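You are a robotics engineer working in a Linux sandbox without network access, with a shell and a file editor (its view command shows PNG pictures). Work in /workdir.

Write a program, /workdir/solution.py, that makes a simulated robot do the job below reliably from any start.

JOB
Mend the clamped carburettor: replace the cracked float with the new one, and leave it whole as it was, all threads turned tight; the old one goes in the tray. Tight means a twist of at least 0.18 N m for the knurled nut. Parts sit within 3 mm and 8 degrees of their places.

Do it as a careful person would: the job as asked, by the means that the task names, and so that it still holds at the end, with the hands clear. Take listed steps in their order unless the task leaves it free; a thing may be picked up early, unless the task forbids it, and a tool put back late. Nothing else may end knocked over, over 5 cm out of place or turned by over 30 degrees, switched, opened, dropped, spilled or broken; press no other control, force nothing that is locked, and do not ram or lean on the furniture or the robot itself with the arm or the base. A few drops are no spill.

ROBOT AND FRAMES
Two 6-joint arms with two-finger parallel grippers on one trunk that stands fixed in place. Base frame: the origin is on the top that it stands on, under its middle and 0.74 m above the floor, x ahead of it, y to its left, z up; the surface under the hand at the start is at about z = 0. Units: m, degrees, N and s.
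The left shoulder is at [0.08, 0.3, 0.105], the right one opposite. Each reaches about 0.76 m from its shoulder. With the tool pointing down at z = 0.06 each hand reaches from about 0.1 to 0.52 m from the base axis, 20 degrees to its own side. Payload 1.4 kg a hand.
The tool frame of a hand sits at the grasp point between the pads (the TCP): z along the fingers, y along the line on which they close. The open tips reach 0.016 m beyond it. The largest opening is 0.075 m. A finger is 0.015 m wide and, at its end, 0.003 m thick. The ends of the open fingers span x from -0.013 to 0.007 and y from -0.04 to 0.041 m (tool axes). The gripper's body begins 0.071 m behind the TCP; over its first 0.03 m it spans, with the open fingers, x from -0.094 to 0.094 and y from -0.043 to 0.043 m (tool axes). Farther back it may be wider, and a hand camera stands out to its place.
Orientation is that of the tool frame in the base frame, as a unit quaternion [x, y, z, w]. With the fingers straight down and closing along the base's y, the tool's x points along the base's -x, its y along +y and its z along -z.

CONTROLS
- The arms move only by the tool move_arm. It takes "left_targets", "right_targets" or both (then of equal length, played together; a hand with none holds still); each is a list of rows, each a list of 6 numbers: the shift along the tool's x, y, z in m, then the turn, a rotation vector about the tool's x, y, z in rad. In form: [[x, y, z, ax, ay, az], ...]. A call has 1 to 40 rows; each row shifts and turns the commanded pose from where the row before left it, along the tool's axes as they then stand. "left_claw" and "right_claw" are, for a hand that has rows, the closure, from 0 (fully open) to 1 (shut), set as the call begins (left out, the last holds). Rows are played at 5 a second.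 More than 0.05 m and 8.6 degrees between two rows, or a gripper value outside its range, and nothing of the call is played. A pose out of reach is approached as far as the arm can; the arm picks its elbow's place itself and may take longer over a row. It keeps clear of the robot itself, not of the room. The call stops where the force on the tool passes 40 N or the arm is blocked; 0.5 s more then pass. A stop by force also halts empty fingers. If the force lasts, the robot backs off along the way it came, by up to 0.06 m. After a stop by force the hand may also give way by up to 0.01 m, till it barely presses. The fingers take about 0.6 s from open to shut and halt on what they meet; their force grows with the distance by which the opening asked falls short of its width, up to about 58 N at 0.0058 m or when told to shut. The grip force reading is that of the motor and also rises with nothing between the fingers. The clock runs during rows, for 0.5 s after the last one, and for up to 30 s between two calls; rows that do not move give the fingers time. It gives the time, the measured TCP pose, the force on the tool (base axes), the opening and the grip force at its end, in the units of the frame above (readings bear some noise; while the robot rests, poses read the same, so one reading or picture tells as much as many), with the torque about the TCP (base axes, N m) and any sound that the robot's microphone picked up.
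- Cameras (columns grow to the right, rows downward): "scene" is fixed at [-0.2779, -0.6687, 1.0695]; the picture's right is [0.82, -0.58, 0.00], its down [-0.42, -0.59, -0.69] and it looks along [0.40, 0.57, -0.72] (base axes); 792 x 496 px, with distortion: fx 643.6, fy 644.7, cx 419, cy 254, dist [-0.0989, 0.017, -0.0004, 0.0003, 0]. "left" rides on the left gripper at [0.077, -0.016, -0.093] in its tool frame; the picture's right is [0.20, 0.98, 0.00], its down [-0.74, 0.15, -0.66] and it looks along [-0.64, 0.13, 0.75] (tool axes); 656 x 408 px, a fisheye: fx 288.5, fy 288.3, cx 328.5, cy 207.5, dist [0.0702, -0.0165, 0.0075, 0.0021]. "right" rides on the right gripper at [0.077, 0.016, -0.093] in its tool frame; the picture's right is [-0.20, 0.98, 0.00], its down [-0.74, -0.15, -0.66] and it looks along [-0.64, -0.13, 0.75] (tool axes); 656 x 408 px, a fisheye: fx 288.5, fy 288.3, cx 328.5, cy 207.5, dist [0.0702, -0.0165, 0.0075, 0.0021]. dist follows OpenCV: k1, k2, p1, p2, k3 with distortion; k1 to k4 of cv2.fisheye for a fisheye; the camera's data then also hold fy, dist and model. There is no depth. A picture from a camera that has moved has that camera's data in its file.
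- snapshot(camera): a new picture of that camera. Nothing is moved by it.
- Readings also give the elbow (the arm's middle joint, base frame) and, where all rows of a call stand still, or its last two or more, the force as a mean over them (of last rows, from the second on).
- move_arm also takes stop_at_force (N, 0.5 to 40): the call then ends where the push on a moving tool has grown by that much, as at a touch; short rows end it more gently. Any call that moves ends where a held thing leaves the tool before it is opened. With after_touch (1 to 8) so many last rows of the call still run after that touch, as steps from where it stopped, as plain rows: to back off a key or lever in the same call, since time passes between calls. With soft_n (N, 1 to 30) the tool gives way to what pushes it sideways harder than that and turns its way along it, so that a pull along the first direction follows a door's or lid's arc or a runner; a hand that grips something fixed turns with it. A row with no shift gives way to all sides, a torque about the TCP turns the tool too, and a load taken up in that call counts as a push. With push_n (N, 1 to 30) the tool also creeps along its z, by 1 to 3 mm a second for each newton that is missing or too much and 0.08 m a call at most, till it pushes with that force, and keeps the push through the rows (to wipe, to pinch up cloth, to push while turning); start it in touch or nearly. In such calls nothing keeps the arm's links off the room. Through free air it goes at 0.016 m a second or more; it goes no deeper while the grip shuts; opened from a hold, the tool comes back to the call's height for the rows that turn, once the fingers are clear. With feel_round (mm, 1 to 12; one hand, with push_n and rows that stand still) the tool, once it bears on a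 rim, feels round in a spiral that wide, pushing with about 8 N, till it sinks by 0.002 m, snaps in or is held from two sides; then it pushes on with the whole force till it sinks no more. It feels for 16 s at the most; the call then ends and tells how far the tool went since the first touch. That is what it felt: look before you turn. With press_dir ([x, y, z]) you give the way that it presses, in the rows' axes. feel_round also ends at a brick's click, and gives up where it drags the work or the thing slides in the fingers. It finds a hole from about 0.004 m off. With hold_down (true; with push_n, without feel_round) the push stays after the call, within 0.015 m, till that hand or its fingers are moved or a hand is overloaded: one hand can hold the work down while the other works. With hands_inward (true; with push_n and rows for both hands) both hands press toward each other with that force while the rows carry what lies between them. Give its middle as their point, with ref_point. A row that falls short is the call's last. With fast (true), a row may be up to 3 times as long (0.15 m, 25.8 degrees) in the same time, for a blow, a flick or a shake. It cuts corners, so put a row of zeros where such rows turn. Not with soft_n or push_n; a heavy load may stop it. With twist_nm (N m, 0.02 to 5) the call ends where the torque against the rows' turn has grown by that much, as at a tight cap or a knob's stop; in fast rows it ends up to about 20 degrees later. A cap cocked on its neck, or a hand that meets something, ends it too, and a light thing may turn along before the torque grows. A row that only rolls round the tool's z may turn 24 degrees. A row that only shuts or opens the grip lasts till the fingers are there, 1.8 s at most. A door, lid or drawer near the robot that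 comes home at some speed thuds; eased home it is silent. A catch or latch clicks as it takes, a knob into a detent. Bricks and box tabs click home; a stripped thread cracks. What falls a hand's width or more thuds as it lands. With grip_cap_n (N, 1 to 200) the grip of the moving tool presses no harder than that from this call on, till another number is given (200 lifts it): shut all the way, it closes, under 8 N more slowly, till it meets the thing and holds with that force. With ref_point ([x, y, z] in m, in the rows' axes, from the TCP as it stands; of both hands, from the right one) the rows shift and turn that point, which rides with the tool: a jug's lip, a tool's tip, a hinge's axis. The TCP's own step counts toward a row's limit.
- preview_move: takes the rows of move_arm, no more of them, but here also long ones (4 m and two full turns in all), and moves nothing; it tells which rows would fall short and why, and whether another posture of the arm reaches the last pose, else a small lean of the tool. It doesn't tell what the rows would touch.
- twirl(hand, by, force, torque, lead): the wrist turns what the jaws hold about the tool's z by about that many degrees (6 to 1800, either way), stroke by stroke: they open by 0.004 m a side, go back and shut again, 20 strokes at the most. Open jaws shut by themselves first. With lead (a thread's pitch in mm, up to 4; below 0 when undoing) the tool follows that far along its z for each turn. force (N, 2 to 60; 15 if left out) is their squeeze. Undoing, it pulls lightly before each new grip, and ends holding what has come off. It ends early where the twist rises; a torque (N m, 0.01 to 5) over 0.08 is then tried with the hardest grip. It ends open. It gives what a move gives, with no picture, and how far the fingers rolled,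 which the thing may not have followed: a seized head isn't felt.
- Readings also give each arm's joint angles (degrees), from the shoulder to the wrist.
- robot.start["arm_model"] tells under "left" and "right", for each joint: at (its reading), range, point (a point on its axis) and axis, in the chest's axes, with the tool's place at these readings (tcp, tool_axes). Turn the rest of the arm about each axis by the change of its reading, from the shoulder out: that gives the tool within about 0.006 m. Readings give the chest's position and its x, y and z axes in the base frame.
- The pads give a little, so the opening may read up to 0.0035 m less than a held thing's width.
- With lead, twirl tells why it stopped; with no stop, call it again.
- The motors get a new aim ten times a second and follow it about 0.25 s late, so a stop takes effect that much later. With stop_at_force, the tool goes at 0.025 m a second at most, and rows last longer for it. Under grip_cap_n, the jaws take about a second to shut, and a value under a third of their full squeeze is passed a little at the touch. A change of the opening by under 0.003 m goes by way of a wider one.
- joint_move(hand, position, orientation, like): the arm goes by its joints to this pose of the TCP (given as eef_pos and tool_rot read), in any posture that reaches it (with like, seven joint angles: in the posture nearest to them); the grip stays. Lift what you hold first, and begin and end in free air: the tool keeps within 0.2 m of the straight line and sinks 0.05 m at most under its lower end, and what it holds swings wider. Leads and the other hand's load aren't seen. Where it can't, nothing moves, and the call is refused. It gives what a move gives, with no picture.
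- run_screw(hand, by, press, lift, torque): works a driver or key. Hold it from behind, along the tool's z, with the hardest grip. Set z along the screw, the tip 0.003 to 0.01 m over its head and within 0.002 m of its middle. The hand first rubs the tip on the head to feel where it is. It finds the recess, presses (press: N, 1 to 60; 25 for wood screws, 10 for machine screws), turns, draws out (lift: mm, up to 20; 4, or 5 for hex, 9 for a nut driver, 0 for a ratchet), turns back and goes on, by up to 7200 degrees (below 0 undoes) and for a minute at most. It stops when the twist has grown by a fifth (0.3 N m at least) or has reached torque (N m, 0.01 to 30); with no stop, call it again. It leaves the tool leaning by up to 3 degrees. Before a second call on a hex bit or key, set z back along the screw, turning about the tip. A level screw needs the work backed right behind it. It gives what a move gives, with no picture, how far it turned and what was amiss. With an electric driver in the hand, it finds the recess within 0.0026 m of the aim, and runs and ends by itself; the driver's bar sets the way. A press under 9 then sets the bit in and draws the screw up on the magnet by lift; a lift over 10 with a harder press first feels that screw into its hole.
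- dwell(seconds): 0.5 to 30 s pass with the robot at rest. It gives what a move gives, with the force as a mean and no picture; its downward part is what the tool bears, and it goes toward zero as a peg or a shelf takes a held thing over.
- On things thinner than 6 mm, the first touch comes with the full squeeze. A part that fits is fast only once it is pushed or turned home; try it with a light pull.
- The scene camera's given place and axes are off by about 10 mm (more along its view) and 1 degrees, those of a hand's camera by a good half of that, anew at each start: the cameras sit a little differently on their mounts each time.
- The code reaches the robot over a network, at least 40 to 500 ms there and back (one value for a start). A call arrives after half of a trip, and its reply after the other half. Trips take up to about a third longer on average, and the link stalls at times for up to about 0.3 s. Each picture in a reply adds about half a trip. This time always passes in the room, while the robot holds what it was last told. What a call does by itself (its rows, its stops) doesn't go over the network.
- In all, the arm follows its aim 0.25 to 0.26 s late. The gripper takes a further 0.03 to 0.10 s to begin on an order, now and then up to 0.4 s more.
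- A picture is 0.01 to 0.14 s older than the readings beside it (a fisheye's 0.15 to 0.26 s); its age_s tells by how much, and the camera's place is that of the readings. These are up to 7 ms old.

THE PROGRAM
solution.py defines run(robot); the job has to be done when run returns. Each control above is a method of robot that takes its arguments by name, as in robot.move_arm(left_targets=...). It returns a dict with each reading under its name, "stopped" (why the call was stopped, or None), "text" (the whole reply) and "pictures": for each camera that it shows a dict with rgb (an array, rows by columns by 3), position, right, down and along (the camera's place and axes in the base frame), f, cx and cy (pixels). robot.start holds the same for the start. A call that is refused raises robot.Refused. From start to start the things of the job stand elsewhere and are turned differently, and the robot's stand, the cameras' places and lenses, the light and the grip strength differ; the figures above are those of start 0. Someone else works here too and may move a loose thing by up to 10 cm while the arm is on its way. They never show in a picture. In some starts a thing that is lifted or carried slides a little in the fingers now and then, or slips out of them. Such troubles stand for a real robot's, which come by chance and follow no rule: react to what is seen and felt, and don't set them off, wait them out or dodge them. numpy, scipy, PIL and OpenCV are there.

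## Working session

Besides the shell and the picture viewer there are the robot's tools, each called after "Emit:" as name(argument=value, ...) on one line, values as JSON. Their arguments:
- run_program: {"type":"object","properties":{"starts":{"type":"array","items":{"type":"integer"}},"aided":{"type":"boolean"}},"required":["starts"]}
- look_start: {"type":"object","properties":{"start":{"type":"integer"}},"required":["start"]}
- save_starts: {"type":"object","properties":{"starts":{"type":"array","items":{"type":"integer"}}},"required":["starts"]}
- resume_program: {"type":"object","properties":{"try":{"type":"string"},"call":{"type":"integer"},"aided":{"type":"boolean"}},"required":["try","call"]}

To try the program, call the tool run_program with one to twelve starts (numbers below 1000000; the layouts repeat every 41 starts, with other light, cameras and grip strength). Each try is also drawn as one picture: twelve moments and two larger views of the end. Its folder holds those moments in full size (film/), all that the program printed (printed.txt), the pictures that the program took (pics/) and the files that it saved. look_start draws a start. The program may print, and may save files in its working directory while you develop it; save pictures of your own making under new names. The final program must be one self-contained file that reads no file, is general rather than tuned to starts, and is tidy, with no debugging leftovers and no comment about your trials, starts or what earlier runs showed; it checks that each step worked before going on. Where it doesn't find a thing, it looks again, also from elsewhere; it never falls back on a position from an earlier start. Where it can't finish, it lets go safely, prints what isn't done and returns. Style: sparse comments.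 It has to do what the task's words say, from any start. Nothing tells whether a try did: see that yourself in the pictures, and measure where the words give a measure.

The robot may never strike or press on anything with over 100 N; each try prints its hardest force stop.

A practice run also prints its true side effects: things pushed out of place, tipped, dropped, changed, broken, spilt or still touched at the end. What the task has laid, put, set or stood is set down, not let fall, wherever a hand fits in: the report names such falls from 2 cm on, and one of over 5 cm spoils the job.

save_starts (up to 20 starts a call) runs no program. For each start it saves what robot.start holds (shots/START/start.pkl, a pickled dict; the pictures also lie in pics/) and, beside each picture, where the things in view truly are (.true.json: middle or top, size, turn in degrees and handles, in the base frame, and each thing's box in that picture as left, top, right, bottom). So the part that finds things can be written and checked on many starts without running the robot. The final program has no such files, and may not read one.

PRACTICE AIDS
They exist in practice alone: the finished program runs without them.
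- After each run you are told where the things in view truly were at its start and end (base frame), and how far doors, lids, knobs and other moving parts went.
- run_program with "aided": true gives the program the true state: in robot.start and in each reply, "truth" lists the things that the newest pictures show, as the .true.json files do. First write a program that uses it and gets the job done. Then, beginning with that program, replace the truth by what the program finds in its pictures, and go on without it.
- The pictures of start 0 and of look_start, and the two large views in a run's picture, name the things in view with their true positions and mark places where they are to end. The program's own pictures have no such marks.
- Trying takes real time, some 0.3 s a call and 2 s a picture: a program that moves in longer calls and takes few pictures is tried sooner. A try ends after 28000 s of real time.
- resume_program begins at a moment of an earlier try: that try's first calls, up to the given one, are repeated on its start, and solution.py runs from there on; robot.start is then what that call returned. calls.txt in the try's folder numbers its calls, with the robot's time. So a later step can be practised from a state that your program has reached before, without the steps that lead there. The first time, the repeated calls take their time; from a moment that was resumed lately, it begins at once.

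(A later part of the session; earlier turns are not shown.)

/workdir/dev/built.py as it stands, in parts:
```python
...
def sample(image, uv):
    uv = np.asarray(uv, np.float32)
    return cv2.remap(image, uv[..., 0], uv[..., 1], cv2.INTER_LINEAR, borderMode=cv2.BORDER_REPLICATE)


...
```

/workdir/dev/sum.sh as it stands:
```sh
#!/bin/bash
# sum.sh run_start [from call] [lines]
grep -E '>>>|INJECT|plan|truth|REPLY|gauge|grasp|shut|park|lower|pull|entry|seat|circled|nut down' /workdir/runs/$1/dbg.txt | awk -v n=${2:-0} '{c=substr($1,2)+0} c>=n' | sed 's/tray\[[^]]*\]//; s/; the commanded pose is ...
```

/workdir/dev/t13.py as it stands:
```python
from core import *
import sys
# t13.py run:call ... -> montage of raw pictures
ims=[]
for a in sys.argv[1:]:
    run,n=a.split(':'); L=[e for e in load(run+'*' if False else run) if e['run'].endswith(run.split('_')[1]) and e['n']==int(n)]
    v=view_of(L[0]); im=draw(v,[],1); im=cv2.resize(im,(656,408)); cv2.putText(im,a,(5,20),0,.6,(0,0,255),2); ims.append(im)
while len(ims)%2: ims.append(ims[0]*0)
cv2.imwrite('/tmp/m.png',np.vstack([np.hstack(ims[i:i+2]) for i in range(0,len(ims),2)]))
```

Emit:
run_program(starts=[43,47,48,49,50,51], aided=true)

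```text
start 43: the program ran to its end; ended at 542 s after 236 calls; force stops 0; side effects: none; picture: runs/024_start43/film.png
truly, at the start (base frame, m): clamped carburettor middle [0.151, 0.01, 0.053], turned -87.0 degrees; new float middle [0.38, -0.062, 0.011], turned 155.0 degrees; float cup middle [0.151, 0.01, 0.083], turned -87.0 degrees; knurled nut middle [0.151, 0.01, 0.107], turned -87.0 degrees; scrap top [0.23, -0.157, 0.004], turned -107.0 degrees; choke knob middle [0.448, -0.268, 0.054], slid to 0.0 (shut 0.0, open 0.013); idle screw middle [0.483, -0.302, 0.079], turned to 180.0 degrees (shut 0.0, open 540.0); throttle lever middle [0.47, -0.293, 0.047], turned to -0.0 degrees (shut 0.0, open 75.0); pilot jet middle [0.495, -0.265, 0.083], turned -70.0 degrees; carburettor leaflet middle [0.428, 0.267, 0.133], turned -91.0 degrees; stripped carburettor middle [0.493, -0.258, 0.046], turned -70.0 degrees; oily cotton waste middle [0.367, -0.184, 0.016]; jet needle middle [0.57, -0.339, 0.001], turned -44.0 degrees; bowl screw middle [0.51, -0.139, 0.003], turned 72.0 degrees; big screwdriver middle [0.307, -0.411, 0.013], turned 33.0 degrees; twin float middle [0.554, -0.151, 0.009], turned -67.0 degrees
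truly, at the end (base frame, m): clamped carburettor middle [0.151, 0.01, 0.053], turned -88.0 degrees; float cup middle [0.15, 0.01, 0.083], turned -59.0 degrees; knurled nut middle [0.151, 0.01, 0.107], turned 85.0 degrees; cracked float middle [0.23, -0.156, 0.015], turned -173.0 degrees; scrap top [0.23, -0.157, 0.004], turned -107.0 degrees; big screwdriver middle [0.307, -0.411, 0.013], turned 33.0 degrees; sweet wrapper middle [0.233, 0.509, 0.0], its own corners [[0.211, 0.506, 0.0], [0.249, 0.495, 0.0], [0.255, 0.512, 0.0], [0.216, 0.524, 0.0]], 100% lying open; tray middle [0.23, -0.157, 0.012], turned -107.0 degrees; carburettor leaflet middle [0.428, 0.267, 0.133], turned -91.0 degrees; oily cotton waste middle [0.367, -0.184, 0.016]; choke knob middle [0.448, -0.268, 0.054], slid to 0.0 (shut 0.0, open 0.013); throttle lever middle [0.47, -0.293, 0.047], turned to -0.0 degrees (shut 0.0, open 75.0); idle screw middle [0.483, -0.302, 0.079], turned to 180.0 degrees (shut 0.0, open 540.0); pilot jet middle [0.495, -0.265, 0.083], turned -70.0 degrees; fallen leaf middle [0.02, 0.68, 0.002], turned 153.0 degrees; fallen leaf middle [0.484, -0.502, 0.001], turned -120.0 degrees
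truly, parts that move: choke knob slides from 0 (shut) to 13 (open) mm: 0 at the start, 0 to 0 on the way, 0 at the end; idle screw turns from 0 (shut) to 540 (open) degrees: 180 at the start, 180 to 180 on the way, 180 at the end; throttle lever turns from 0 (shut) to 75 (open) degrees: -0 at the start, -0 to -0 on the way, -0 at the end
[77] Trying again: the cracked float slipped from the fingers.
[116] Trying again: the new float slipped from the fingers.
[152] Trying again: the arm was held up.
[233] The nut took a twist of 0.35 N m.
[236] FINISHED
real 600.8684799671173 robot 542.1

start 47: the program ran to its end; ended at 510 s after 229 calls; force stops 0; side effects: none; picture: runs/024_start47/film.png
truly, at the start (base frame, m): clamped carburettor middle [0.15, 0.038, 0.053], turned -136.0 degrees; new float middle [0.323, 0.087, 0.011], turned 27.0 degrees; float cup middle [0.15, 0.038, 0.083], turned -136.0 degrees; knurled nut middle [0.15, 0.038, 0.107], turned -136.0 degrees; scrap top [0.174, -0.133, 0.004], turned -89.0 degrees; idle screw middle [0.483, -0.252, 0.079], turned to 180.0 degrees (shut 0.0, open 540.0); choke knob middle [0.448, -0.218, 0.054], slid to 0.0 (shut 0.0, open 0.013); throttle lever middle [0.47, -0.243, 0.047], turned to -0.0 degrees (shut 0.0, open 75.0); carburettor leaflet middle [0.412, 0.364, 0.133], turned -101.0 degrees; stripped carburettor middle [0.493, -0.208, 0.046], turned -70.0 degrees; oily cotton waste middle [0.367, -0.134, 0.016]; float pin middle [0.553, -0.324, 0.001], turned -37.0 degrees; jet needle middle [0.57, -0.289, 0.001], turned -44.0 degrees; big screwdriver middle [0.307, -0.361, 0.013], turned 33.0 degrees; fallen leaf middle [0.484, -0.452, 0.001], turned -120.0 degrees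; float bowl middle [0.572, -0.396, 0.02], turned -48.0 degrees
truly, at the end (base frame, m): clamped carburettor middle [0.15, 0.038, 0.053], turned -136.0 degrees; float cup middle [0.15, 0.038, 0.083], turned -130.0 degrees; knurled nut middle [0.15, 0.038, 0.107], turned 56.0 degrees; cracked float middle [0.174, -0.133, 0.015], turned -111.0 degrees; scrap top [0.174, -0.133, 0.004], turned -89.0 degrees; big screwdriver middle [0.307, -0.361, 0.013], turned 33.0 degrees; sweet wrapper middle [0.233, 0.559, 0.0], its own corners [[0.211, 0.556, 0.0], [0.249, 0.545, 0.0], [0.255, 0.562, 0.0], [0.216, 0.574, 0.0]], 100% lying open; carburettor leaflet middle [0.412, 0.364, 0.133], turned -101.0 degrees; tray middle [0.174, -0.133, 0.012], turned -89.0 degrees; choke knob middle [0.448, -0.218, 0.054], slid to 0.0 (shut 0.0, open 0.013); fallen leaf middle [0.484, -0.452, 0.001], turned -120.0 degrees; idle screw middle [0.483, -0.252, 0.079], turned to 180.0 degrees (shut 0.0, open 540.0); throttle lever middle [0.47, -0.243, 0.047], turned to -0.0 degrees (shut 0.0, open 75.0); oily cotton waste middle [0.367, -0.134, 0.016]; pilot jet middle [0.495, -0.215, 0.083], turned -70.0 degrees; stripped carburettor middle [0.493, -0.208, 0.046], turned -70.0 degrees
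truly, parts that move: idle screw turns from 0 (shut) to 540 (open) degrees: 180 at the start, 180 to 180 on the way, 180 at the end; choke knob slides from 0 (shut) to 13 (open) mm: 0 at the start, 0 to 0 on the way, 0 at the end; throttle lever turns from 0 (shut) to 75 (open) degrees: -0 at the start, -0 to -0 on the way, -0 at the end
[95] Trying again: the new float slipped from the fingers.
[111] Trying again: the new float slipped from the fingers.
[226] The nut took a twist of 0.36 N m.
[229] FINISHED
real 574.0266785621643 robot 510.4

start 48: the program ran to its end; ended at 535 s after 261 calls; force stops 0; side effects: none; picture: runs/024_start48/film.png
truly, at the start (base frame, m): clamped carburettor middle [0.225, 0.005, 0.053], turned -102.0 degrees; new float middle [0.289, 0.132, 0.011], turned 62.0 degrees; float cup middle [0.225, 0.005, 0.083], turned -102.0 degrees; knurled nut middle [0.225, 0.005, 0.107], turned -102.0 degrees; choke knob middle [0.448, -0.318, 0.054], slid to 0.0 (shut 0.0, open 0.013); pilot jet middle [0.495, -0.315, 0.083], turned -70.0 degrees; idle screw middle [0.483, -0.352, 0.079], turned to 180.0 degrees (shut 0.0, open 540.0); throttle lever middle [0.47, -0.343, 0.047], turned to -0.0 degrees (shut 0.0, open 75.0); oily cotton waste middle [0.367, -0.234, 0.016]; stripped carburettor middle [0.493, -0.308, 0.046], turned -70.0 degrees; carburettor leaflet middle [0.43, 0.22, 0.133], turned -90.0 degrees; bowl screw middle [0.56, -0.237, 0.003], turned 9.0 degrees; twin float middle [0.554, -0.201, 0.009], turned -67.0 degrees; plunger nut middle [0.528, -0.164, 0.006], turned -125.0 degrees; pebble middle [0.212, 0.447, 0.002], turned -40.0 degrees; jet needle middle [0.57, -0.389, 0.001], turned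 -44.0 degrees
truly, at the end (base frame, m): clamped carburettor middle [0.225, 0.005, 0.053], turned -102.0 degrees; float cup middle [0.225, 0.005, 0.083], turned -109.0 degrees; knurled nut middle [0.225, 0.005, 0.107], turned 69.0 degrees; cracked float middle [0.179, -0.203, 0.015], turned 177.0 degrees; scrap top [0.175, -0.202, 0.004], turned -87.0 degrees; pebble middle [0.212, 0.447, 0.002], turned -40.0 degrees; sweet wrapper middle [0.233, 0.459, 0.0], its own corners [[0.211, 0.456, 0.0], [0.249, 0.445, 0.0], [0.255, 0.462, 0.0], [0.216, 0.474, 0.0]], 100% lying open; big screwdriver middle [0.307, -0.461, 0.013], turned 33.0 degrees; tray middle [0.175, -0.202, 0.012], turned -87.0 degrees; oily cotton waste middle [0.367, -0.234, 0.016]; choke knob middle [0.448, -0.318, 0.054], slid to 0.0 (shut 0.0, open 0.013); throttle lever middle [0.47, -0.343, 0.047], turned to -0.0 degrees (shut 0.0, open 75.0); idle screw middle [0.483, -0.352, 0.079], turned to 180.0 degrees (shut 0.0, open 540.0); fallen leaf middle [0.02, 0.63, 0.002], turned 153.0 degrees; pilot jet middle [0.495, -0.315, 0.083], turned -70.0 degrees; carburettor leaflet middle [0.43, 0.22, 0.133], turned -90.0 degrees
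truly, parts that move: choke knob slides from 0 (shut) to 13 (open) mm: 0 at the start, 0 to 0 on the way, 0 at the end; idle screw turns from 0 (shut) to 540 (open) degrees: 180 at the start, 180 to 180 on the way, 180 at the end; throttle lever turns from 0 (shut) to 75 (open) degrees: -0 at the start, -0 to -0 on the way, -0 at the end
[64] Trying again: the cup slipped from the fingers.
[88] Trying again: the fingers missed the cracked float.
[95] Trying again: the fingers missed the cracked float.
[102] Trying again: the fingers missed the cracked float.
[109] Trying again: the fingers missed the cracked float.
[117] Trying again: the cracked float slipped from the fingers.
[129] Trying again: the fingers missed the cracked float.
[258] The nut took a twist of 0.36 N m.
[261] FINISHED
real 627.8851819038391 robot 534.9

start 49: the program ran to its end; ended at 590 s after 230 calls; force stops 0; side effects: none; picture: runs/024_start49/film.png
truly, at the start (base frame, m): clamped carburettor middle [0.164, 0.067, 0.053], turned -64.0 degrees; new float middle [0.175, 0.232, 0.011], turned -14.0 degrees; float cup middle [0.164, 0.067, 0.083], turned -64.0 degrees; knurled nut middle [0.164, 0.067, 0.107], turned -64.0 degrees; scrap top [0.159, -0.163, 0.004], turned -60.0 degrees; idle screw middle [0.433, -0.302, 0.079], turned to 180.0 degrees (shut 0.0, open 540.0); pilot jet middle [0.445, -0.265, 0.083], turned -70.0 degrees; choke knob middle [0.398, -0.268, 0.054], slid to 0.0 (shut 0.0, open 0.013); throttle lever middle [0.42, -0.293, 0.047], turned to -0.0 degrees (shut 0.0, open 75.0); stripped carburettor middle [0.443, -0.258, 0.046], turned -70.0 degrees; sweet wrapper middle [0.183, 0.509, 0.0], its own corners [[0.161, 0.506,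 0.0], [0.199, 0.495, 0.0], [0.205, 0.512, 0.0], [0.166, 0.524, 0.0]], 100% lying open; pebble middle [0.162, 0.497, 0.002], turned -40.0 degrees; oily cotton waste middle [0.317, -0.184, 0.016]; jet needle middle [0.52, -0.339, 0.001], turned -44.0 degrees; float pin middle [0.503, -0.374, 0.001], turned -37.0 degrees; bowl screw middle [0.51, -0.187, 0.003], turned 9.0 degrees
truly, at the end (base frame, m): clamped carburettor middle [0.164, 0.067, 0.053], turned -64.0 degrees; float cup middle [0.164, 0.067, 0.083], turned -64.0 degrees; knurled nut middle [0.164, 0.067, 0.107], turned 139.0 degrees; cracked float middle [0.161, -0.164, 0.015], turned -13.0 degrees; scrap top [0.159, -0.163, 0.004], turned -60.0 degrees; big screwdriver middle [0.257, -0.411, 0.013], turned 33.0 degrees; carburettor leaflet middle [0.375, 0.282, 0.133], turned -89.0 degrees; tray middle [0.159, -0.163, 0.012], turned -60.0 degrees; choke knob middle [0.398, -0.268, 0.054], slid to 0.0 (shut 0.0, open 0.013); idle screw middle [0.433, -0.302, 0.079], turned to 180.0 degrees (shut 0.0, open 540.0); throttle lever middle [0.42, -0.293, 0.047], turned to -0.0 degrees (shut 0.0, open 75.0); oily cotton waste middle [0.317, -0.184, 0.016]; pilot jet middle [0.445, -0.265, 0.083], turned -70.0 degrees; fallen leaf middle [0.434, -0.502, 0.001], turned -120.0 degrees; stripped carburettor middle [0.443, -0.258, 0.046], turned -70.0 degrees; fallen leaf middle [-0.03, 0.68, 0.002], turned 153.0 degrees
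truly, parts that move: idle screw turns from 0 (shut) to 540 (open) degrees: 180 at the start, 180 to 180 on the way, 180 at the end; choke knob slides from 0 (shut) to 13 (open) mm: 0 at the start, 0 to 0 on the way, 0 at the end; throttle lever turns from 0 (shut) to 75 (open) degrees: -0 at the start, -0 to -0 on the way, -0 at the end
[74] Trying again: the cracked float slipped from the fingers.
[86] Trying again: the fingers missed the cracked float.
[132] Trying again: the cup slipped from the fingers.
[227] The nut took a twist of 0.34 N m.
[230] FINISHED
real 646.3282129764557 robot 589.9

start 50: the program ran to its end; ended at 690 s after 304 calls; force stops 0; side effects: none; picture: runs/024_start50/film.png
truly, at the start (base frame, m): clamped carburettor middle [0.245, -0.118, 0.053], turned -111.0 degrees; new float middle [0.247, 0.017, 0.011], turned 33.0 degrees; float cup middle [0.245, -0.118, 0.083], turned -111.0 degrees; knurled nut middle [0.245, -0.118, 0.107], turned -111.0 degrees; scrap top [0.226, -0.334, 0.004], turned -86.0 degrees; oily cotton waste middle [0.367, -0.334, 0.016]; choke knob middle [0.448, -0.418, 0.054], slid to 0.0 (shut 0.0, open 0.013); sweet wrapper middle [0.233, 0.359, 0.0], its own corners [[0.211, 0.356, 0.0], [0.249, 0.345, 0.0], [0.255, 0.362, 0.0], [0.216, 0.374, 0.0]], 100% lying open; pebble middle [0.212, 0.347, 0.002], turned -40.0 degrees; bowl screw middle [0.51, -0.289, 0.003], turned 72.0 degrees; stripped carburettor middle [0.493, -0.408, 0.046], turned -70.0 degrees; plunger nut middle [0.528, -0.264, 0.006], turned -125.0 degrees; throttle lever middle [0.47, -0.443, 0.047], turned to -0.0 degrees (shut 0.0, open 75.0); idle screw middle [0.483, -0.452, 0.079], turned to 180.0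 degrees (shut 0.0, open 540.0); twin float middle [0.554, -0.301, 0.009], turned -67.0 degrees; bowl screw middle [0.559, -0.245, 0.003], turned -69.0 degrees
truly, at the end (base frame, m): clamped carburettor middle [0.245, -0.118, 0.053], turned -111.0 degrees; new float middle [0.245, -0.118, 0.077], turned 48.0 degrees; float cup middle [0.245, -0.118, 0.083], turned -145.0 degrees; knurled nut middle [0.245, -0.118, 0.107], turned 22.0 degrees; cracked float middle [0.225, -0.338, 0.015], turned -54.0 degrees; scrap top [0.226, -0.334, 0.004], turned -86.0 degrees; pebble middle [0.212, 0.347, 0.002], turned -40.0 degrees; sweet wrapper middle [0.233, 0.359, 0.0], its own corners [[0.211, 0.356, 0.0], [0.249, 0.345, 0.0], [0.255, 0.362, 0.0], [0.216, 0.374, 0.0]], 100% lying open; tray middle [0.226, -0.334, 0.012], turned -86.0 degrees; oily cotton waste middle [0.367, -0.334, 0.016]; big screwdriver middle [0.307, -0.561, 0.013], turned 33.0 degrees; choke knob middle [0.448, -0.418, 0.054], slid to 0.0 (shut 0.0, open 0.013); throttle lever middle [0.47, -0.443, 0.047], turned to -0.0 degrees (shut 0.0, open 75.0); idle screw middle [0.483, -0.452, 0.079], turned to 180.0 degrees (shut 0.0, open 540.0); pilot jet middle [0.495, -0.415, 0.083], turned -70.0 degrees; stripped carburettor middle [0.493, -0.408, 0.046], turned -70.0 degrees
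truly, parts that move: choke knob slides from 0 (shut) to 13 (open) mm: 0 at the start, 0 to 0 on the way, 0 at the end; throttle lever turns from 0 (shut) to 75 (open) degrees: -0 at the start, -0 to -0 on the way, -0 at the end; idle screw turns from 0 (shut) to 540 (open) degrees: 180 at the start, 180 to 180 on the way, 180 at the end
[80] Trying again: the cracked float slipped from the fingers.
[133] Trying again: the arm was held up.
[154] Trying again: the nut slipped from the fingers.
[301] The nut took a twist of 0.37 N m.
[304] FINISHED
real 744.9235239028931 robot 690.4

start 51: the program ran to its end; ended at 542 s after 244 calls; force stops 0; side effects: none; picture: runs/024_start51/film.png
truly, at the start (base frame, m): clamped carburettor middle [0.232, 0.008, 0.053], turned -48.0 degrees; new float middle [0.246, 0.175, 0.011], turned -38.0 degrees; float cup middle [0.232, 0.008, 0.083], turned -48.0 degrees; knurled nut middle [0.232, 0.008, 0.107], turned -48.0 degrees; scrap top [0.185, -0.18, 0.004], turned -115.0 degrees; choke knob middle [0.448, -0.318, 0.054], slid to 0.0 (shut 0.0, open 0.013); pilot jet middle [0.495, -0.315, 0.083], turned -70.0 degrees; idle screw middle [0.483, -0.352, 0.079], turned to 180.0 degrees (shut 0.0, open 540.0); throttle lever middle [0.47, -0.343, 0.047], turned to -0.0 degrees (shut 0.0, open 75.0); oily cotton waste middle [0.367, -0.234, 0.016]; stripped carburettor middle [0.493, -0.308, 0.046], turned -70.0 degrees; carburettor leaflet middle [0.426, 0.242, 0.133], turned -91.0 degrees; bowl screw middle [0.51, -0.189, 0.003], turned 72.0 degrees; bowl screw middle [0.56, -0.237, 0.003], turned 9.0 degrees; twin float middle [0.554, -0.201, 0.009], turned -67.0 degrees; pebble middle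 [0.212, 0.447, 0.002], turned -40.0 degrees
truly, at the end (base frame, m): clamped carburettor middle [0.232, 0.008, 0.053], turned -48.0 degrees; float cup middle [0.233, 0.008, 0.083], turned 52.0 degrees; knurled nut middle [0.232, 0.008, 0.107], turned 3.0 degrees; cracked float middle [0.191, -0.185, 0.015], turned 143.0 degrees; scrap top [0.185, -0.18, 0.004], turned -115.0 degrees; pebble middle [0.212, 0.447, 0.002], turned -40.0 degrees; sweet wrapper middle [0.233, 0.459, 0.0], its own corners [[0.211, 0.456, 0.0], [0.249, 0.445, 0.0], [0.255, 0.462, 0.0], [0.216, 0.474, 0.0]], 100% lying open; big screwdriver middle [0.307, -0.461, 0.013], turned 33.0 degrees; tray middle [0.185, -0.18, 0.012], turned -115.0 degrees; carburettor leaflet middle [0.426, 0.242, 0.133], turned -91.0 degrees; oily cotton waste middle [0.367, -0.234, 0.016]; choke knob middle [0.448, -0.318, 0.054], slid to 0.0 (shut 0.0, open 0.013); throttle lever middle [0.47, -0.343, 0.047], turned to -0.0 degrees (shut 0.0, open 75.0); idle screw middle [0.483, -0.352, 0.079], turned to 180.0 degrees (shut 0.0, open 540.0); pilot jet middle [0.495, -0.315, 0.083], turned -70.0 degrees; stripped carburettor middle [0.493, -0.308, 0.046], turned -70.0 degrees
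truly, parts that move: choke knob slides from 0 (shut) to 13 (open) mm: 0 at the start, 0 to 0 on the way, 0 at the end; idle screw turns from 0 (shut) to 540 (open) degrees: 180 at the start, 180 to 180 on the way, 180 at the end; throttle lever turns from 0 (shut) to 75 (open) degrees: -0 at the start, -0 to -0 on the way, -0 at the end
[74] Trying again: the cup slipped from the fingers.
[87] Trying again: the cup slipped from the fingers.
[109] Trying again: the carburettor has been moved.
[135] Trying again: the carburettor has been moved.
[241] The nut took a twist of 0.36 N m.
[244] FINISHED
real 666.844940662384 robot 542.4
```

```bash
cd /workdir; echo 48; dev/sum.sh 024_start48 78 34; echo 49;  dev/sum.sh 024_start49 74 16; echo 43; dev/sum.sh 024_start43 148 6; echo 50; dev/sum.sh 024_start50 128 8; echo 51; grep -E '^\[(10[5-9]|13[3-5]) ' runs/024_start51/dbg.txt | grep -v -E 'spot|perched' | cut -c1-180
```

```text
48
[78 180] lower -0.009 height 0.812 [ 1.3 -1.5 10.7]
[83 194]   truth new[289, 132, 0] float[98, 95, 0] knurl[177, 155, 0] crack[226, 5, 66] 
[83 194] gauge cracked float 0.716 102 [ 0.   -0.41 -0.39] 0.716
[85 198] grasp cracked float miss [ 0.49  0.08 -2.05] [ 0.6  1.1 -0.8]
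[86 200] shut cracked float 0.054
[88 203] >>> Trying again: the fingers missed the cracked float.
[90 204] gauge cracked float 0.832 107 [-0.14 -0.52 -0.27] 0.832
[92 209] grasp cracked float miss [-0.22 -1.27 -1.76] [-0.1  0.4 -0.9]
[93 210] shut cracked float 0.052
[95 213] >>> Trying again: the fingers missed the cracked float.
[97 215] gauge cracked float 0.811 106 [-0.08 -0.51 -0.31] 0.811
[99 219] grasp cracked float miss [-0.43 -0.3  -2.67] [ 0.9  0.  -1.5]
[100 220] shut cracked float 0.056
[102 223] >>> Trying again: the fingers missed the cracked float.
[104 225] gauge cracked float 0.8 105 [-0.06 -0.5  -0.33] 0.8
[106 229] grasp cracked float miss [-0.38 -0.83 -2.32] [ 0.8 -0.3 -0.8]
[107 230] shut cracked float 0.055
[109 233] >>> Trying again: the fingers missed the cracked float.
[111 235] gauge cracked float 0.829 105 [-0.19 -0.52  0.08] 0.829
[113 239] grasp cracked float miss [ 0.85  1.02 -0.19] [ 0.5  0.3 -0.7]
[114 241] shut cracked float 0.039
[117 247] #### INJECT cracked float [215.1  24.2 140.1] carb [224.     8.41] width 0.0
[117 247] >>> Trying again: the cracked float slipped from the fingers.
[122 252]   truth new[289, 132, 0] float[98, 95, 0] knurl[177, 155, 0] crack[225, 5, 66] 
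[122 252] plan cracked float 61.977 0.0 [-0.05  0.03  1.  ]
[126 258] grasp cracked float miss [-0.81 -0.33 -2.42] [-0.8 -1.1 -1. ]
[127 260] shut cracked float 0.055
[129 263] >>> Trying again: the fingers missed the cracked float.
[131 264] plan cracked float 61.939 0.0 [-0.03  0.01  1.  ]
[135 271] grasp cracked float miss [0.81 1.53 1.37] [-0.3 -1.2  0.5]
[136 274] shut cracked float 0.039
[139 282]   truth new[289, 132, 0] float[98, 95, 0] knurl[177, 155, 0] crack[191, -209, 102] 
[141 284]   truth new[289, 132, 0] float[98, 95, 0] knurl[177, 155, 0] crack[177, -206, 56] 
[142 288] lower -0.009 height 1.841 [ 1.1 -0.8 13.3]
49
[74 208] #### INJECT cracked float [167.3  71.2 130.8] carb [168.6   75.02] width 0.0
[74 208] >>> Trying again: the cracked float slipped from the fingers.
[79 215]   truth new[175, 232, 0] float[184, 443, 0] knurl[249, -50, 0] crack[165, 67, 66] 
[79 215] plan cracked float -64.502 0.0 [-0.03 -0.13  0.99]
[83 223] grasp cracked float miss [ 0.4  -0.62 -0.58] [ 0.   0.2 -0.4]
[84 225] shut cracked float 0.056
[86 229] >>> Trying again: the fingers missed the cracked float.
[88 231] plan cracked float -64.401 0.0 [-0.02 -0.13  0.99]
[92 239] grasp cracked float miss [ 1.59 -0.7  -0.01] [ 0.5 -1.3  0.2]
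[93 242] shut cracked float 0.04
[96 250]   truth new[175, 232, 0] float[184, 443, 0] knurl[249, -50, 0] crack[146, -148, 98]T7 
[98 254]   truth new[175, 232, 0] float[184, 443, 0] knurl[249, -50, 0] crack[159, -165, 60]T5 
[99 259] lower -0.009 height 3.82 [-1.4  4.3  2.7]
[103 264]   truth new[175, 232, 0] float[184, 443, 0] knurl[249, -50, 0] crack[161, -164, 4] 
[105 271] plan new float 31.831 0.0 [-0.01  0.    1.  ]
[107 276]   truth new[175, 232, 0] float[184, 443, 0] knurl[249, -50, 0] 
43
[149 346]   truth new[151, 10, 66] float[151, 10, 91] knurl[241, 131, 0] crack[230, -156, 4] 
[152 350] #### INJECT cup [153.5   9.4 100.9] carb [153.93  17.86] width 0.051
[152 350] >>> Trying again: the arm was held up.
[156 355]   truth new[150, 11, 66] float[151, 12, 108]T12 knurl[241, 131, 0] crack[230, -156, 4] 
[158 357]   truth new[151, 10, 65]T5 float[151, 11, 86]T9 knurl[241, 131, 0] crack[230, -156, 4] 
[160 362] entry [-0.14 -0.19 69.35] [-0.3  0.5  2.2]
50
[128 297]   truth new[245, -118, 66] float[243, -119, 117]T2 knurl[143, -17, 0] crack[225, -338, 4] 
[130 299]   truth new[245, -118, 66] float[245, -118, 91] knurl[143, -17, 0] crack[225, -338, 4] 
[133 304] #### INJECT cup [ 244.2 -118.1  100. ] carb [ 245.18 -122.36] width 0.051
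[133 304] >>> Trying again: the arm was held up.
[137 309]   truth new[245, -118, 66] float[246, -119, 106] knurl[143, -17, 0] crack[225, -338, 4] 
[139 311]   truth new[245, -118, 66] float[247, -118, 93] knurl[143, -17, 0] crack[225, -338, 4] 
[141 315] entry [ 0.32 -0.3  66.89] [0.6 2.2 2.2]
[142 317] seat [ 0.21 -0.03 66.39] [1.7 1.6 7.3]
51
[106 235] == checkpoint 3
[106 235] ===== put the cracked float in the tray real 314
[109 247]   truth new[246, 175, 0] float[244, 382, 0] knurl[115, 89, 0] crack[232, 7, 66] tray[185, -180, 0]
[109 247] plate 0.551 [0.23 0.01] 45.0
[109 247] carb fit 1 0.34 [0.37 0.02 0.54] 259
[109 247] carb fit 1 0.97 [0.82 1.   1.  ] 230
[109 247] sight right moved [ 0.39 -1.19 -2.92] offsets [-0.56 -1.92  3.26 -2.73 -1.05 -0.49]
[109 247] >>> Trying again: the carburettor has been moved.
[133 301] shut new float 0.04
[135 307]   truth new[264, -23, 118] crack[191, -185, 4] tray[185, -180, 0]
[135 307] grip new float [0.91 0.92 0.3  0.29] [ 1.66 -0.23 18.12] [-1.78 -0.23  2.41 -1.51  4.67  0.  ]
[135 307] carb fit 0 0.31 [0.07 0.07 0.67] 210
[135 307] plate 0.624 [0.22 0.02] 45.0
[135 307] carb fit 0 0.27 [0.2  0.03 0.54] 329
[135 307] carb fit 0 0.94 [0.84 1.   0.92] 258
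[135 307] sight left moved [-0.33  0.39 -5.23] offsets [ 0.29 -7.69 12.56 -1.71  2.19 -0.02]
[135 307]   HELD ERR new float tool axes [ 0.99  0.12 -1.55]
[135 307] >>> Trying again: the carburettor has been moved.
```

```bash
cd /workdir; grep -E ' carb \[|sight|camera' runs/024_start51/dbg.txt | cut -c1-150 | head -30; for f in runs/02[134]_*/dbg.txt; do grep -E ' carb \[' $f | head -1 | cut -c1-110; done
```

```text
[0 0] camera left 0.933 [ 8.67  2.35 -0.44 -9.09  6.01  7.27]
[0 0] camera right 0.953 [ 0.88  1.45 -3.13  1.61 -2.35  2.79]
[12 25] carb [0.21 0.04] 132.465 [-0.    0.47 -3.13 11.69 -0.31  0.12]
[16 36] sight left moved [-1.71  6.88 -8.76] offsets [ 1.67 -5.97  6.48  3.39  2.95  1.38]
[59 143] sight left moved [ 8.97  4.91 -2.9 ] offsets [-1.   -6.35  7.84  1.86  1.63 -1.01]
[67 162] sight left moved [-5.48 -1.12 -6.24] offsets [-0.07 -6.2   9.21  1.1   1.7  -0.19]
[72 172] sight left moved [-0.64 -0.01 -0.42] offsets [ 0.22 -6.27  9.4   1.    2.05 -0.09]
[74 178] #### INJECT cup [243.2  37.  153.3] carb [208.72  37.4 ] width 0.0
[87 200] #### INJECT cup [226.1  -2.  154.3] carb [208.72  37.4 ] width 0.0
[109 247] sight right moved [ 0.39 -1.19 -2.92] offsets [-0.56 -1.92  3.26 -2.73 -1.05 -0.49]
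[111 250] sight right moved [3.15 0.89 1.17] offsets [-0.85 -1.51  2.48 -2.51 -0.82 -0.65]
[116 260] sight right moved [1.13 0.02 0.13] offsets [-0.96 -1.38  2.3  -2.47 -0.68 -0.67]
[135 307] sight left moved [-0.33  0.39 -5.23] offsets [ 0.29 -7.69 12.56 -1.71  2.19 -0.02]
[137 309] sight left moved [ 1.55 -5.    5.02] offsets [ 0.37 -5.8   9.    0.56  2.02  0.17]
[142 318] #### INJECT new float [229.9 -10.1  85.1] carb [209.62  32.59] width 0.04
[148 325] sight left moved [ 0.28 -0.59  1.02] offsets [ 0.45 -5.92  8.88  0.49  2.2   0.34]
[157 349] sight left moved [-0.51 -0.66 -0.83] offsets [ 0.42 -5.21  8.27  1.06  1.8   0.04]
[159 351] sight left moved [ 0.92 -0.57  0.5 ] offsets [ 0.44 -5.29  8.2   0.9   1.99 -0.08]
[167 364] sight left moved [ 0.45  0.63 -1.57] offsets [ 0.4  -6.12  9.54 -0.33  2.26  0.3 ]
[176 383] sight left moved [2.36 2.49 7.99] offsets [-0.59 -6.27  7.99  1.1   1.64 -0.99]
[185 406] sight left moved [-0.3  -0.63 -0.79] offsets [-0.54 -6.19  8.1   0.96  1.51 -0.87]
[223 508] sight left moved [-1.61 -0.74 -3.14] offsets [-0.2  -5.74  8.32  0.94  1.65 -0.31]
[243 537] sight left moved [-2.31 -2.65 -1.47] offsets [ 0.54 -4.8   7.54  1.5   2.06  0.32]
[5 14] carb [0.14 0.03] -133.421 [-0.   -0.23 -0.54  3.34 -1.34  0.03]
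[5 14] carb [0.15 0.06] 120.394 [-0.    0.04  0.01  1.81  1.71  0.04]
[15 27] carb [0.17 0.03] 83.963 [-0.    0.12 -0.68  2.4  -1.38  0.05]
[5 13] carb [0.21 0.03] 33.486 [-0.    0.21 -0.02 -1.15  1.78 -0.02]
[5 13] carb [0.15 0.02] 93.539 [0.   0.09 0.15 0.51 0.54 0.01]
[5 13] carb [0.17 0.06] 68.362 [-0.    0.08  0.06 -0.15  0.46  0.  ]
[5 13] carb [0.11 0.13] 78.934 [-0.   -0.53  0.13 -2.9   0.89 -0.05]
[5 14] carb [ 0.13 -0.04] 93.204 [0.   0.38 0.39 0.45 0.4  0.01]
[5 13] carb [0.15 0.02] 93.57 [0.   0.09 0.14 0.45 0.53 0.01]
[5 13] carb [0.15 0.05] 45.064 [0.   0.28 0.4  1.16 1.16 0.03]
[5 13] carb [0.22 0.01] 76.151 [-0.   -0.02  0.12  0.67 -2.47  0.01]
[5 14] carb [0.17 0.08] 115.985 [0.   0.19 0.19 0.42 0.98 0.03]
[5 12] carb [ 0.25 -0.12] 66.726 [ 0.   -0.06 -0.06  0.05  0.43  0.  ]
[12 25] carb [0.21 0.04] 132.465 [-0.    0.47 -3.13 11.69 -0.31  0.12]
```

```bash
cd /workdir; awk '{c=substr($1,2)+0} c<=14' runs/024_start51/dbg.txt | grep -v -E 'spot|camera' | sed 's/np.float32//g; s/array//g' | cut -c1-170; echo; awk '{c=substr($1,2)+0} c<=15' runs/023_start41/dbg.txt | grep -v -E 'spot|camera|truth' | sed 's/np.float32//g; s/array//g'| cut -c1-170; cd dev; python t13.py 024_start51:5 024_start51:12 023_start41:5 023_start41:15
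```

```text
[0 0] ===== find the carburettor real 0
[0 0] leaflet 0.64 [0.3  0.22] -90.0
[0 0] tray 0.712 [ 0.18 -0.17] plates [((0.92), ([ 0.2, -0. ])), ((0.49), ([ 0.19, -0.03])), ((0.43), ([0.23, 0.01]))]
[3 7] leaflet 0.455 [0.31 0.23] -90.0
[3 7] tray 0.411 [ 0.18 -0.18] plates [((0.42), ([ 0.37, -0.22])), ((0.35), ([0.15, 0.05])), ((0.34), ([0.2, 0. ]))]
[5 12]   truth new[246, 175, 0] float[232, 8, 66] tray[185, -180, 0]
[5 12] plate 0.226 [ 0.36 -0.24] 60.0
[5 12] plate 0.205 [ 0.5 -0.2] 30.0
[8 18]   truth new[246, 175, 0] float[232, 8, 66] tray[185, -180, 0]
[8 18] plate 0.241 [0.3 0.2] 60.0
[8 18] plate 0.23 [0.28 0.22] 105.0
[10 21]   truth new[246, 175, 0] float[232, 8, 66] knurl[232, 8, 99] tray[185, -180, 0]
[10 21] plate 0.24 [0.25 0.11] 120.0
[10 21] plate 0.227 [0.22 0.13] 67.5
[12 25]   truth new[246, 175, 0] float[232, 8, 66] knurl[232, 8, 99] tray[185, -180, 0]
[12 25] plate 0.844 [ 0.22 -0.01] 127.5
[12 25] carb fit 3 0.81 [0.96 0.73 0.82] 204
[12 25] carb [0.21 0.04] 132.465 [-0.    0.47 -3.13 11.69 -0.31  0.12]
[12 25] leaflet 0.64 [0.3  0.22] -90.0
[12 25] tray 0.712 [ 0.18 -0.17] plates [((0.92), ([ 0.2, -0. ])), ((0.49), ([ 0.19, -0.03])), ((0.43), ([0.23, 0.01]))]
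[12 25] leaflet 0.455 [0.31 0.23] -90.0
[12 25] tray 0.411 [ 0.18 -0.18] plates [((0.42), ([ 0.37, -0.22])), ((0.35), ([0.15, 0.05])), ((0.34), ([0.2, 0. ]))]
[12 25] hints [((0.96), ([0.22, 0.16])), ((0.52), ([ 0.21, -0.06])), ((0.97), ([0.22, 0.16])), ((0.37), ([0.15, 0.01]))]
[14 30]   truth new[246, 175, 0] float[232, 8, 66] tray[185, -180, 0]
[14 30] == checkpoint 1
[14 30] ===== unscrew the nut real 33

[0 0] ===== find the carburettor real 0
[0 0] leaflet 0.649 [0.34 0.33] -82.0
[0 0] tray 0.715 [ 0.24 -0.11] plates [((0.69), ([0.19, 0.05])), ((0.61), ([0.2 , 0.03])), ((0.5), ([0.19, 0.  ]))]
[3 7] leaflet 0.474 [0.34 0.33] -82.0
[3 7] tray 0.625 [ 0.25 -0.14] plates [((0.46), ([0.23, 0.43])), ((0.42), ([0.21, 0.4 ])), ((0.4), ([0.24, 0.45]))]
[5 10] plate 0.273 [0.25 0.42] 97.5
[5 10] plate 0.268 [0.26 0.33] 97.5
[7 13] plate 0.285 [0.25 0.41] 97.5
[7 13] plate 0.278 [0.25 0.33] 90.0
[9 16] plate 0.26 [0.25 0.41] 105.0
[9 16] plate 0.248 [0.25 0.33] 90.0
[11 19] plate 0.295 [0.26 0.41] 105.0
[11 19] plate 0.27 [0.26 0.33] 97.5
[13 23] plate 0.595 [0.18 0.07] 82.5
[13 23] carb fit 3 0.38 [0.   0.4  0.53] 281
[13 23] carb fit 3 0.46 [0.12 0.35 0.64] 317
[13 23] plate 0.419 [0.17 0.1 ] 97.5
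[15 27] plate 0.702 [0.18 0.02] 82.5
[15 27] carb fit 3 0.78 [0.72 0.61 0.92] 241
[15 27] carb [0.17 0.03] 83.963 [-0.    0.12 -0.68  2.4  -1.38  0.05]
[15 27] leaflet 0.649 [0.34 0.33] -82.0
[15 27] tray 0.715 [ 0.24 -0.11] plates [((0.69), ([0.19, 0.05])), ((0.61), ([0.2 , 0.03])), ((0.5), ([0.19, 0.  ]))]
[15 27] leaflet 0.474 [0.34 0.33] -82.0
[15 27] tray 0.625 [ 0.25 -0.14] plates [((0.46), ([0.23, 0.43])), ((0.42), ([0.21, 0.4 ])), ((0.4), ([0.24, 0.45]))]
[15 27] hints [((0.83), ([0.26, 0.39])), ((0.44), ([0.22, 0.01])), ((0.82), ([0.26, 0.39])), ((0.35), ([0.16, 0.09]))]
```

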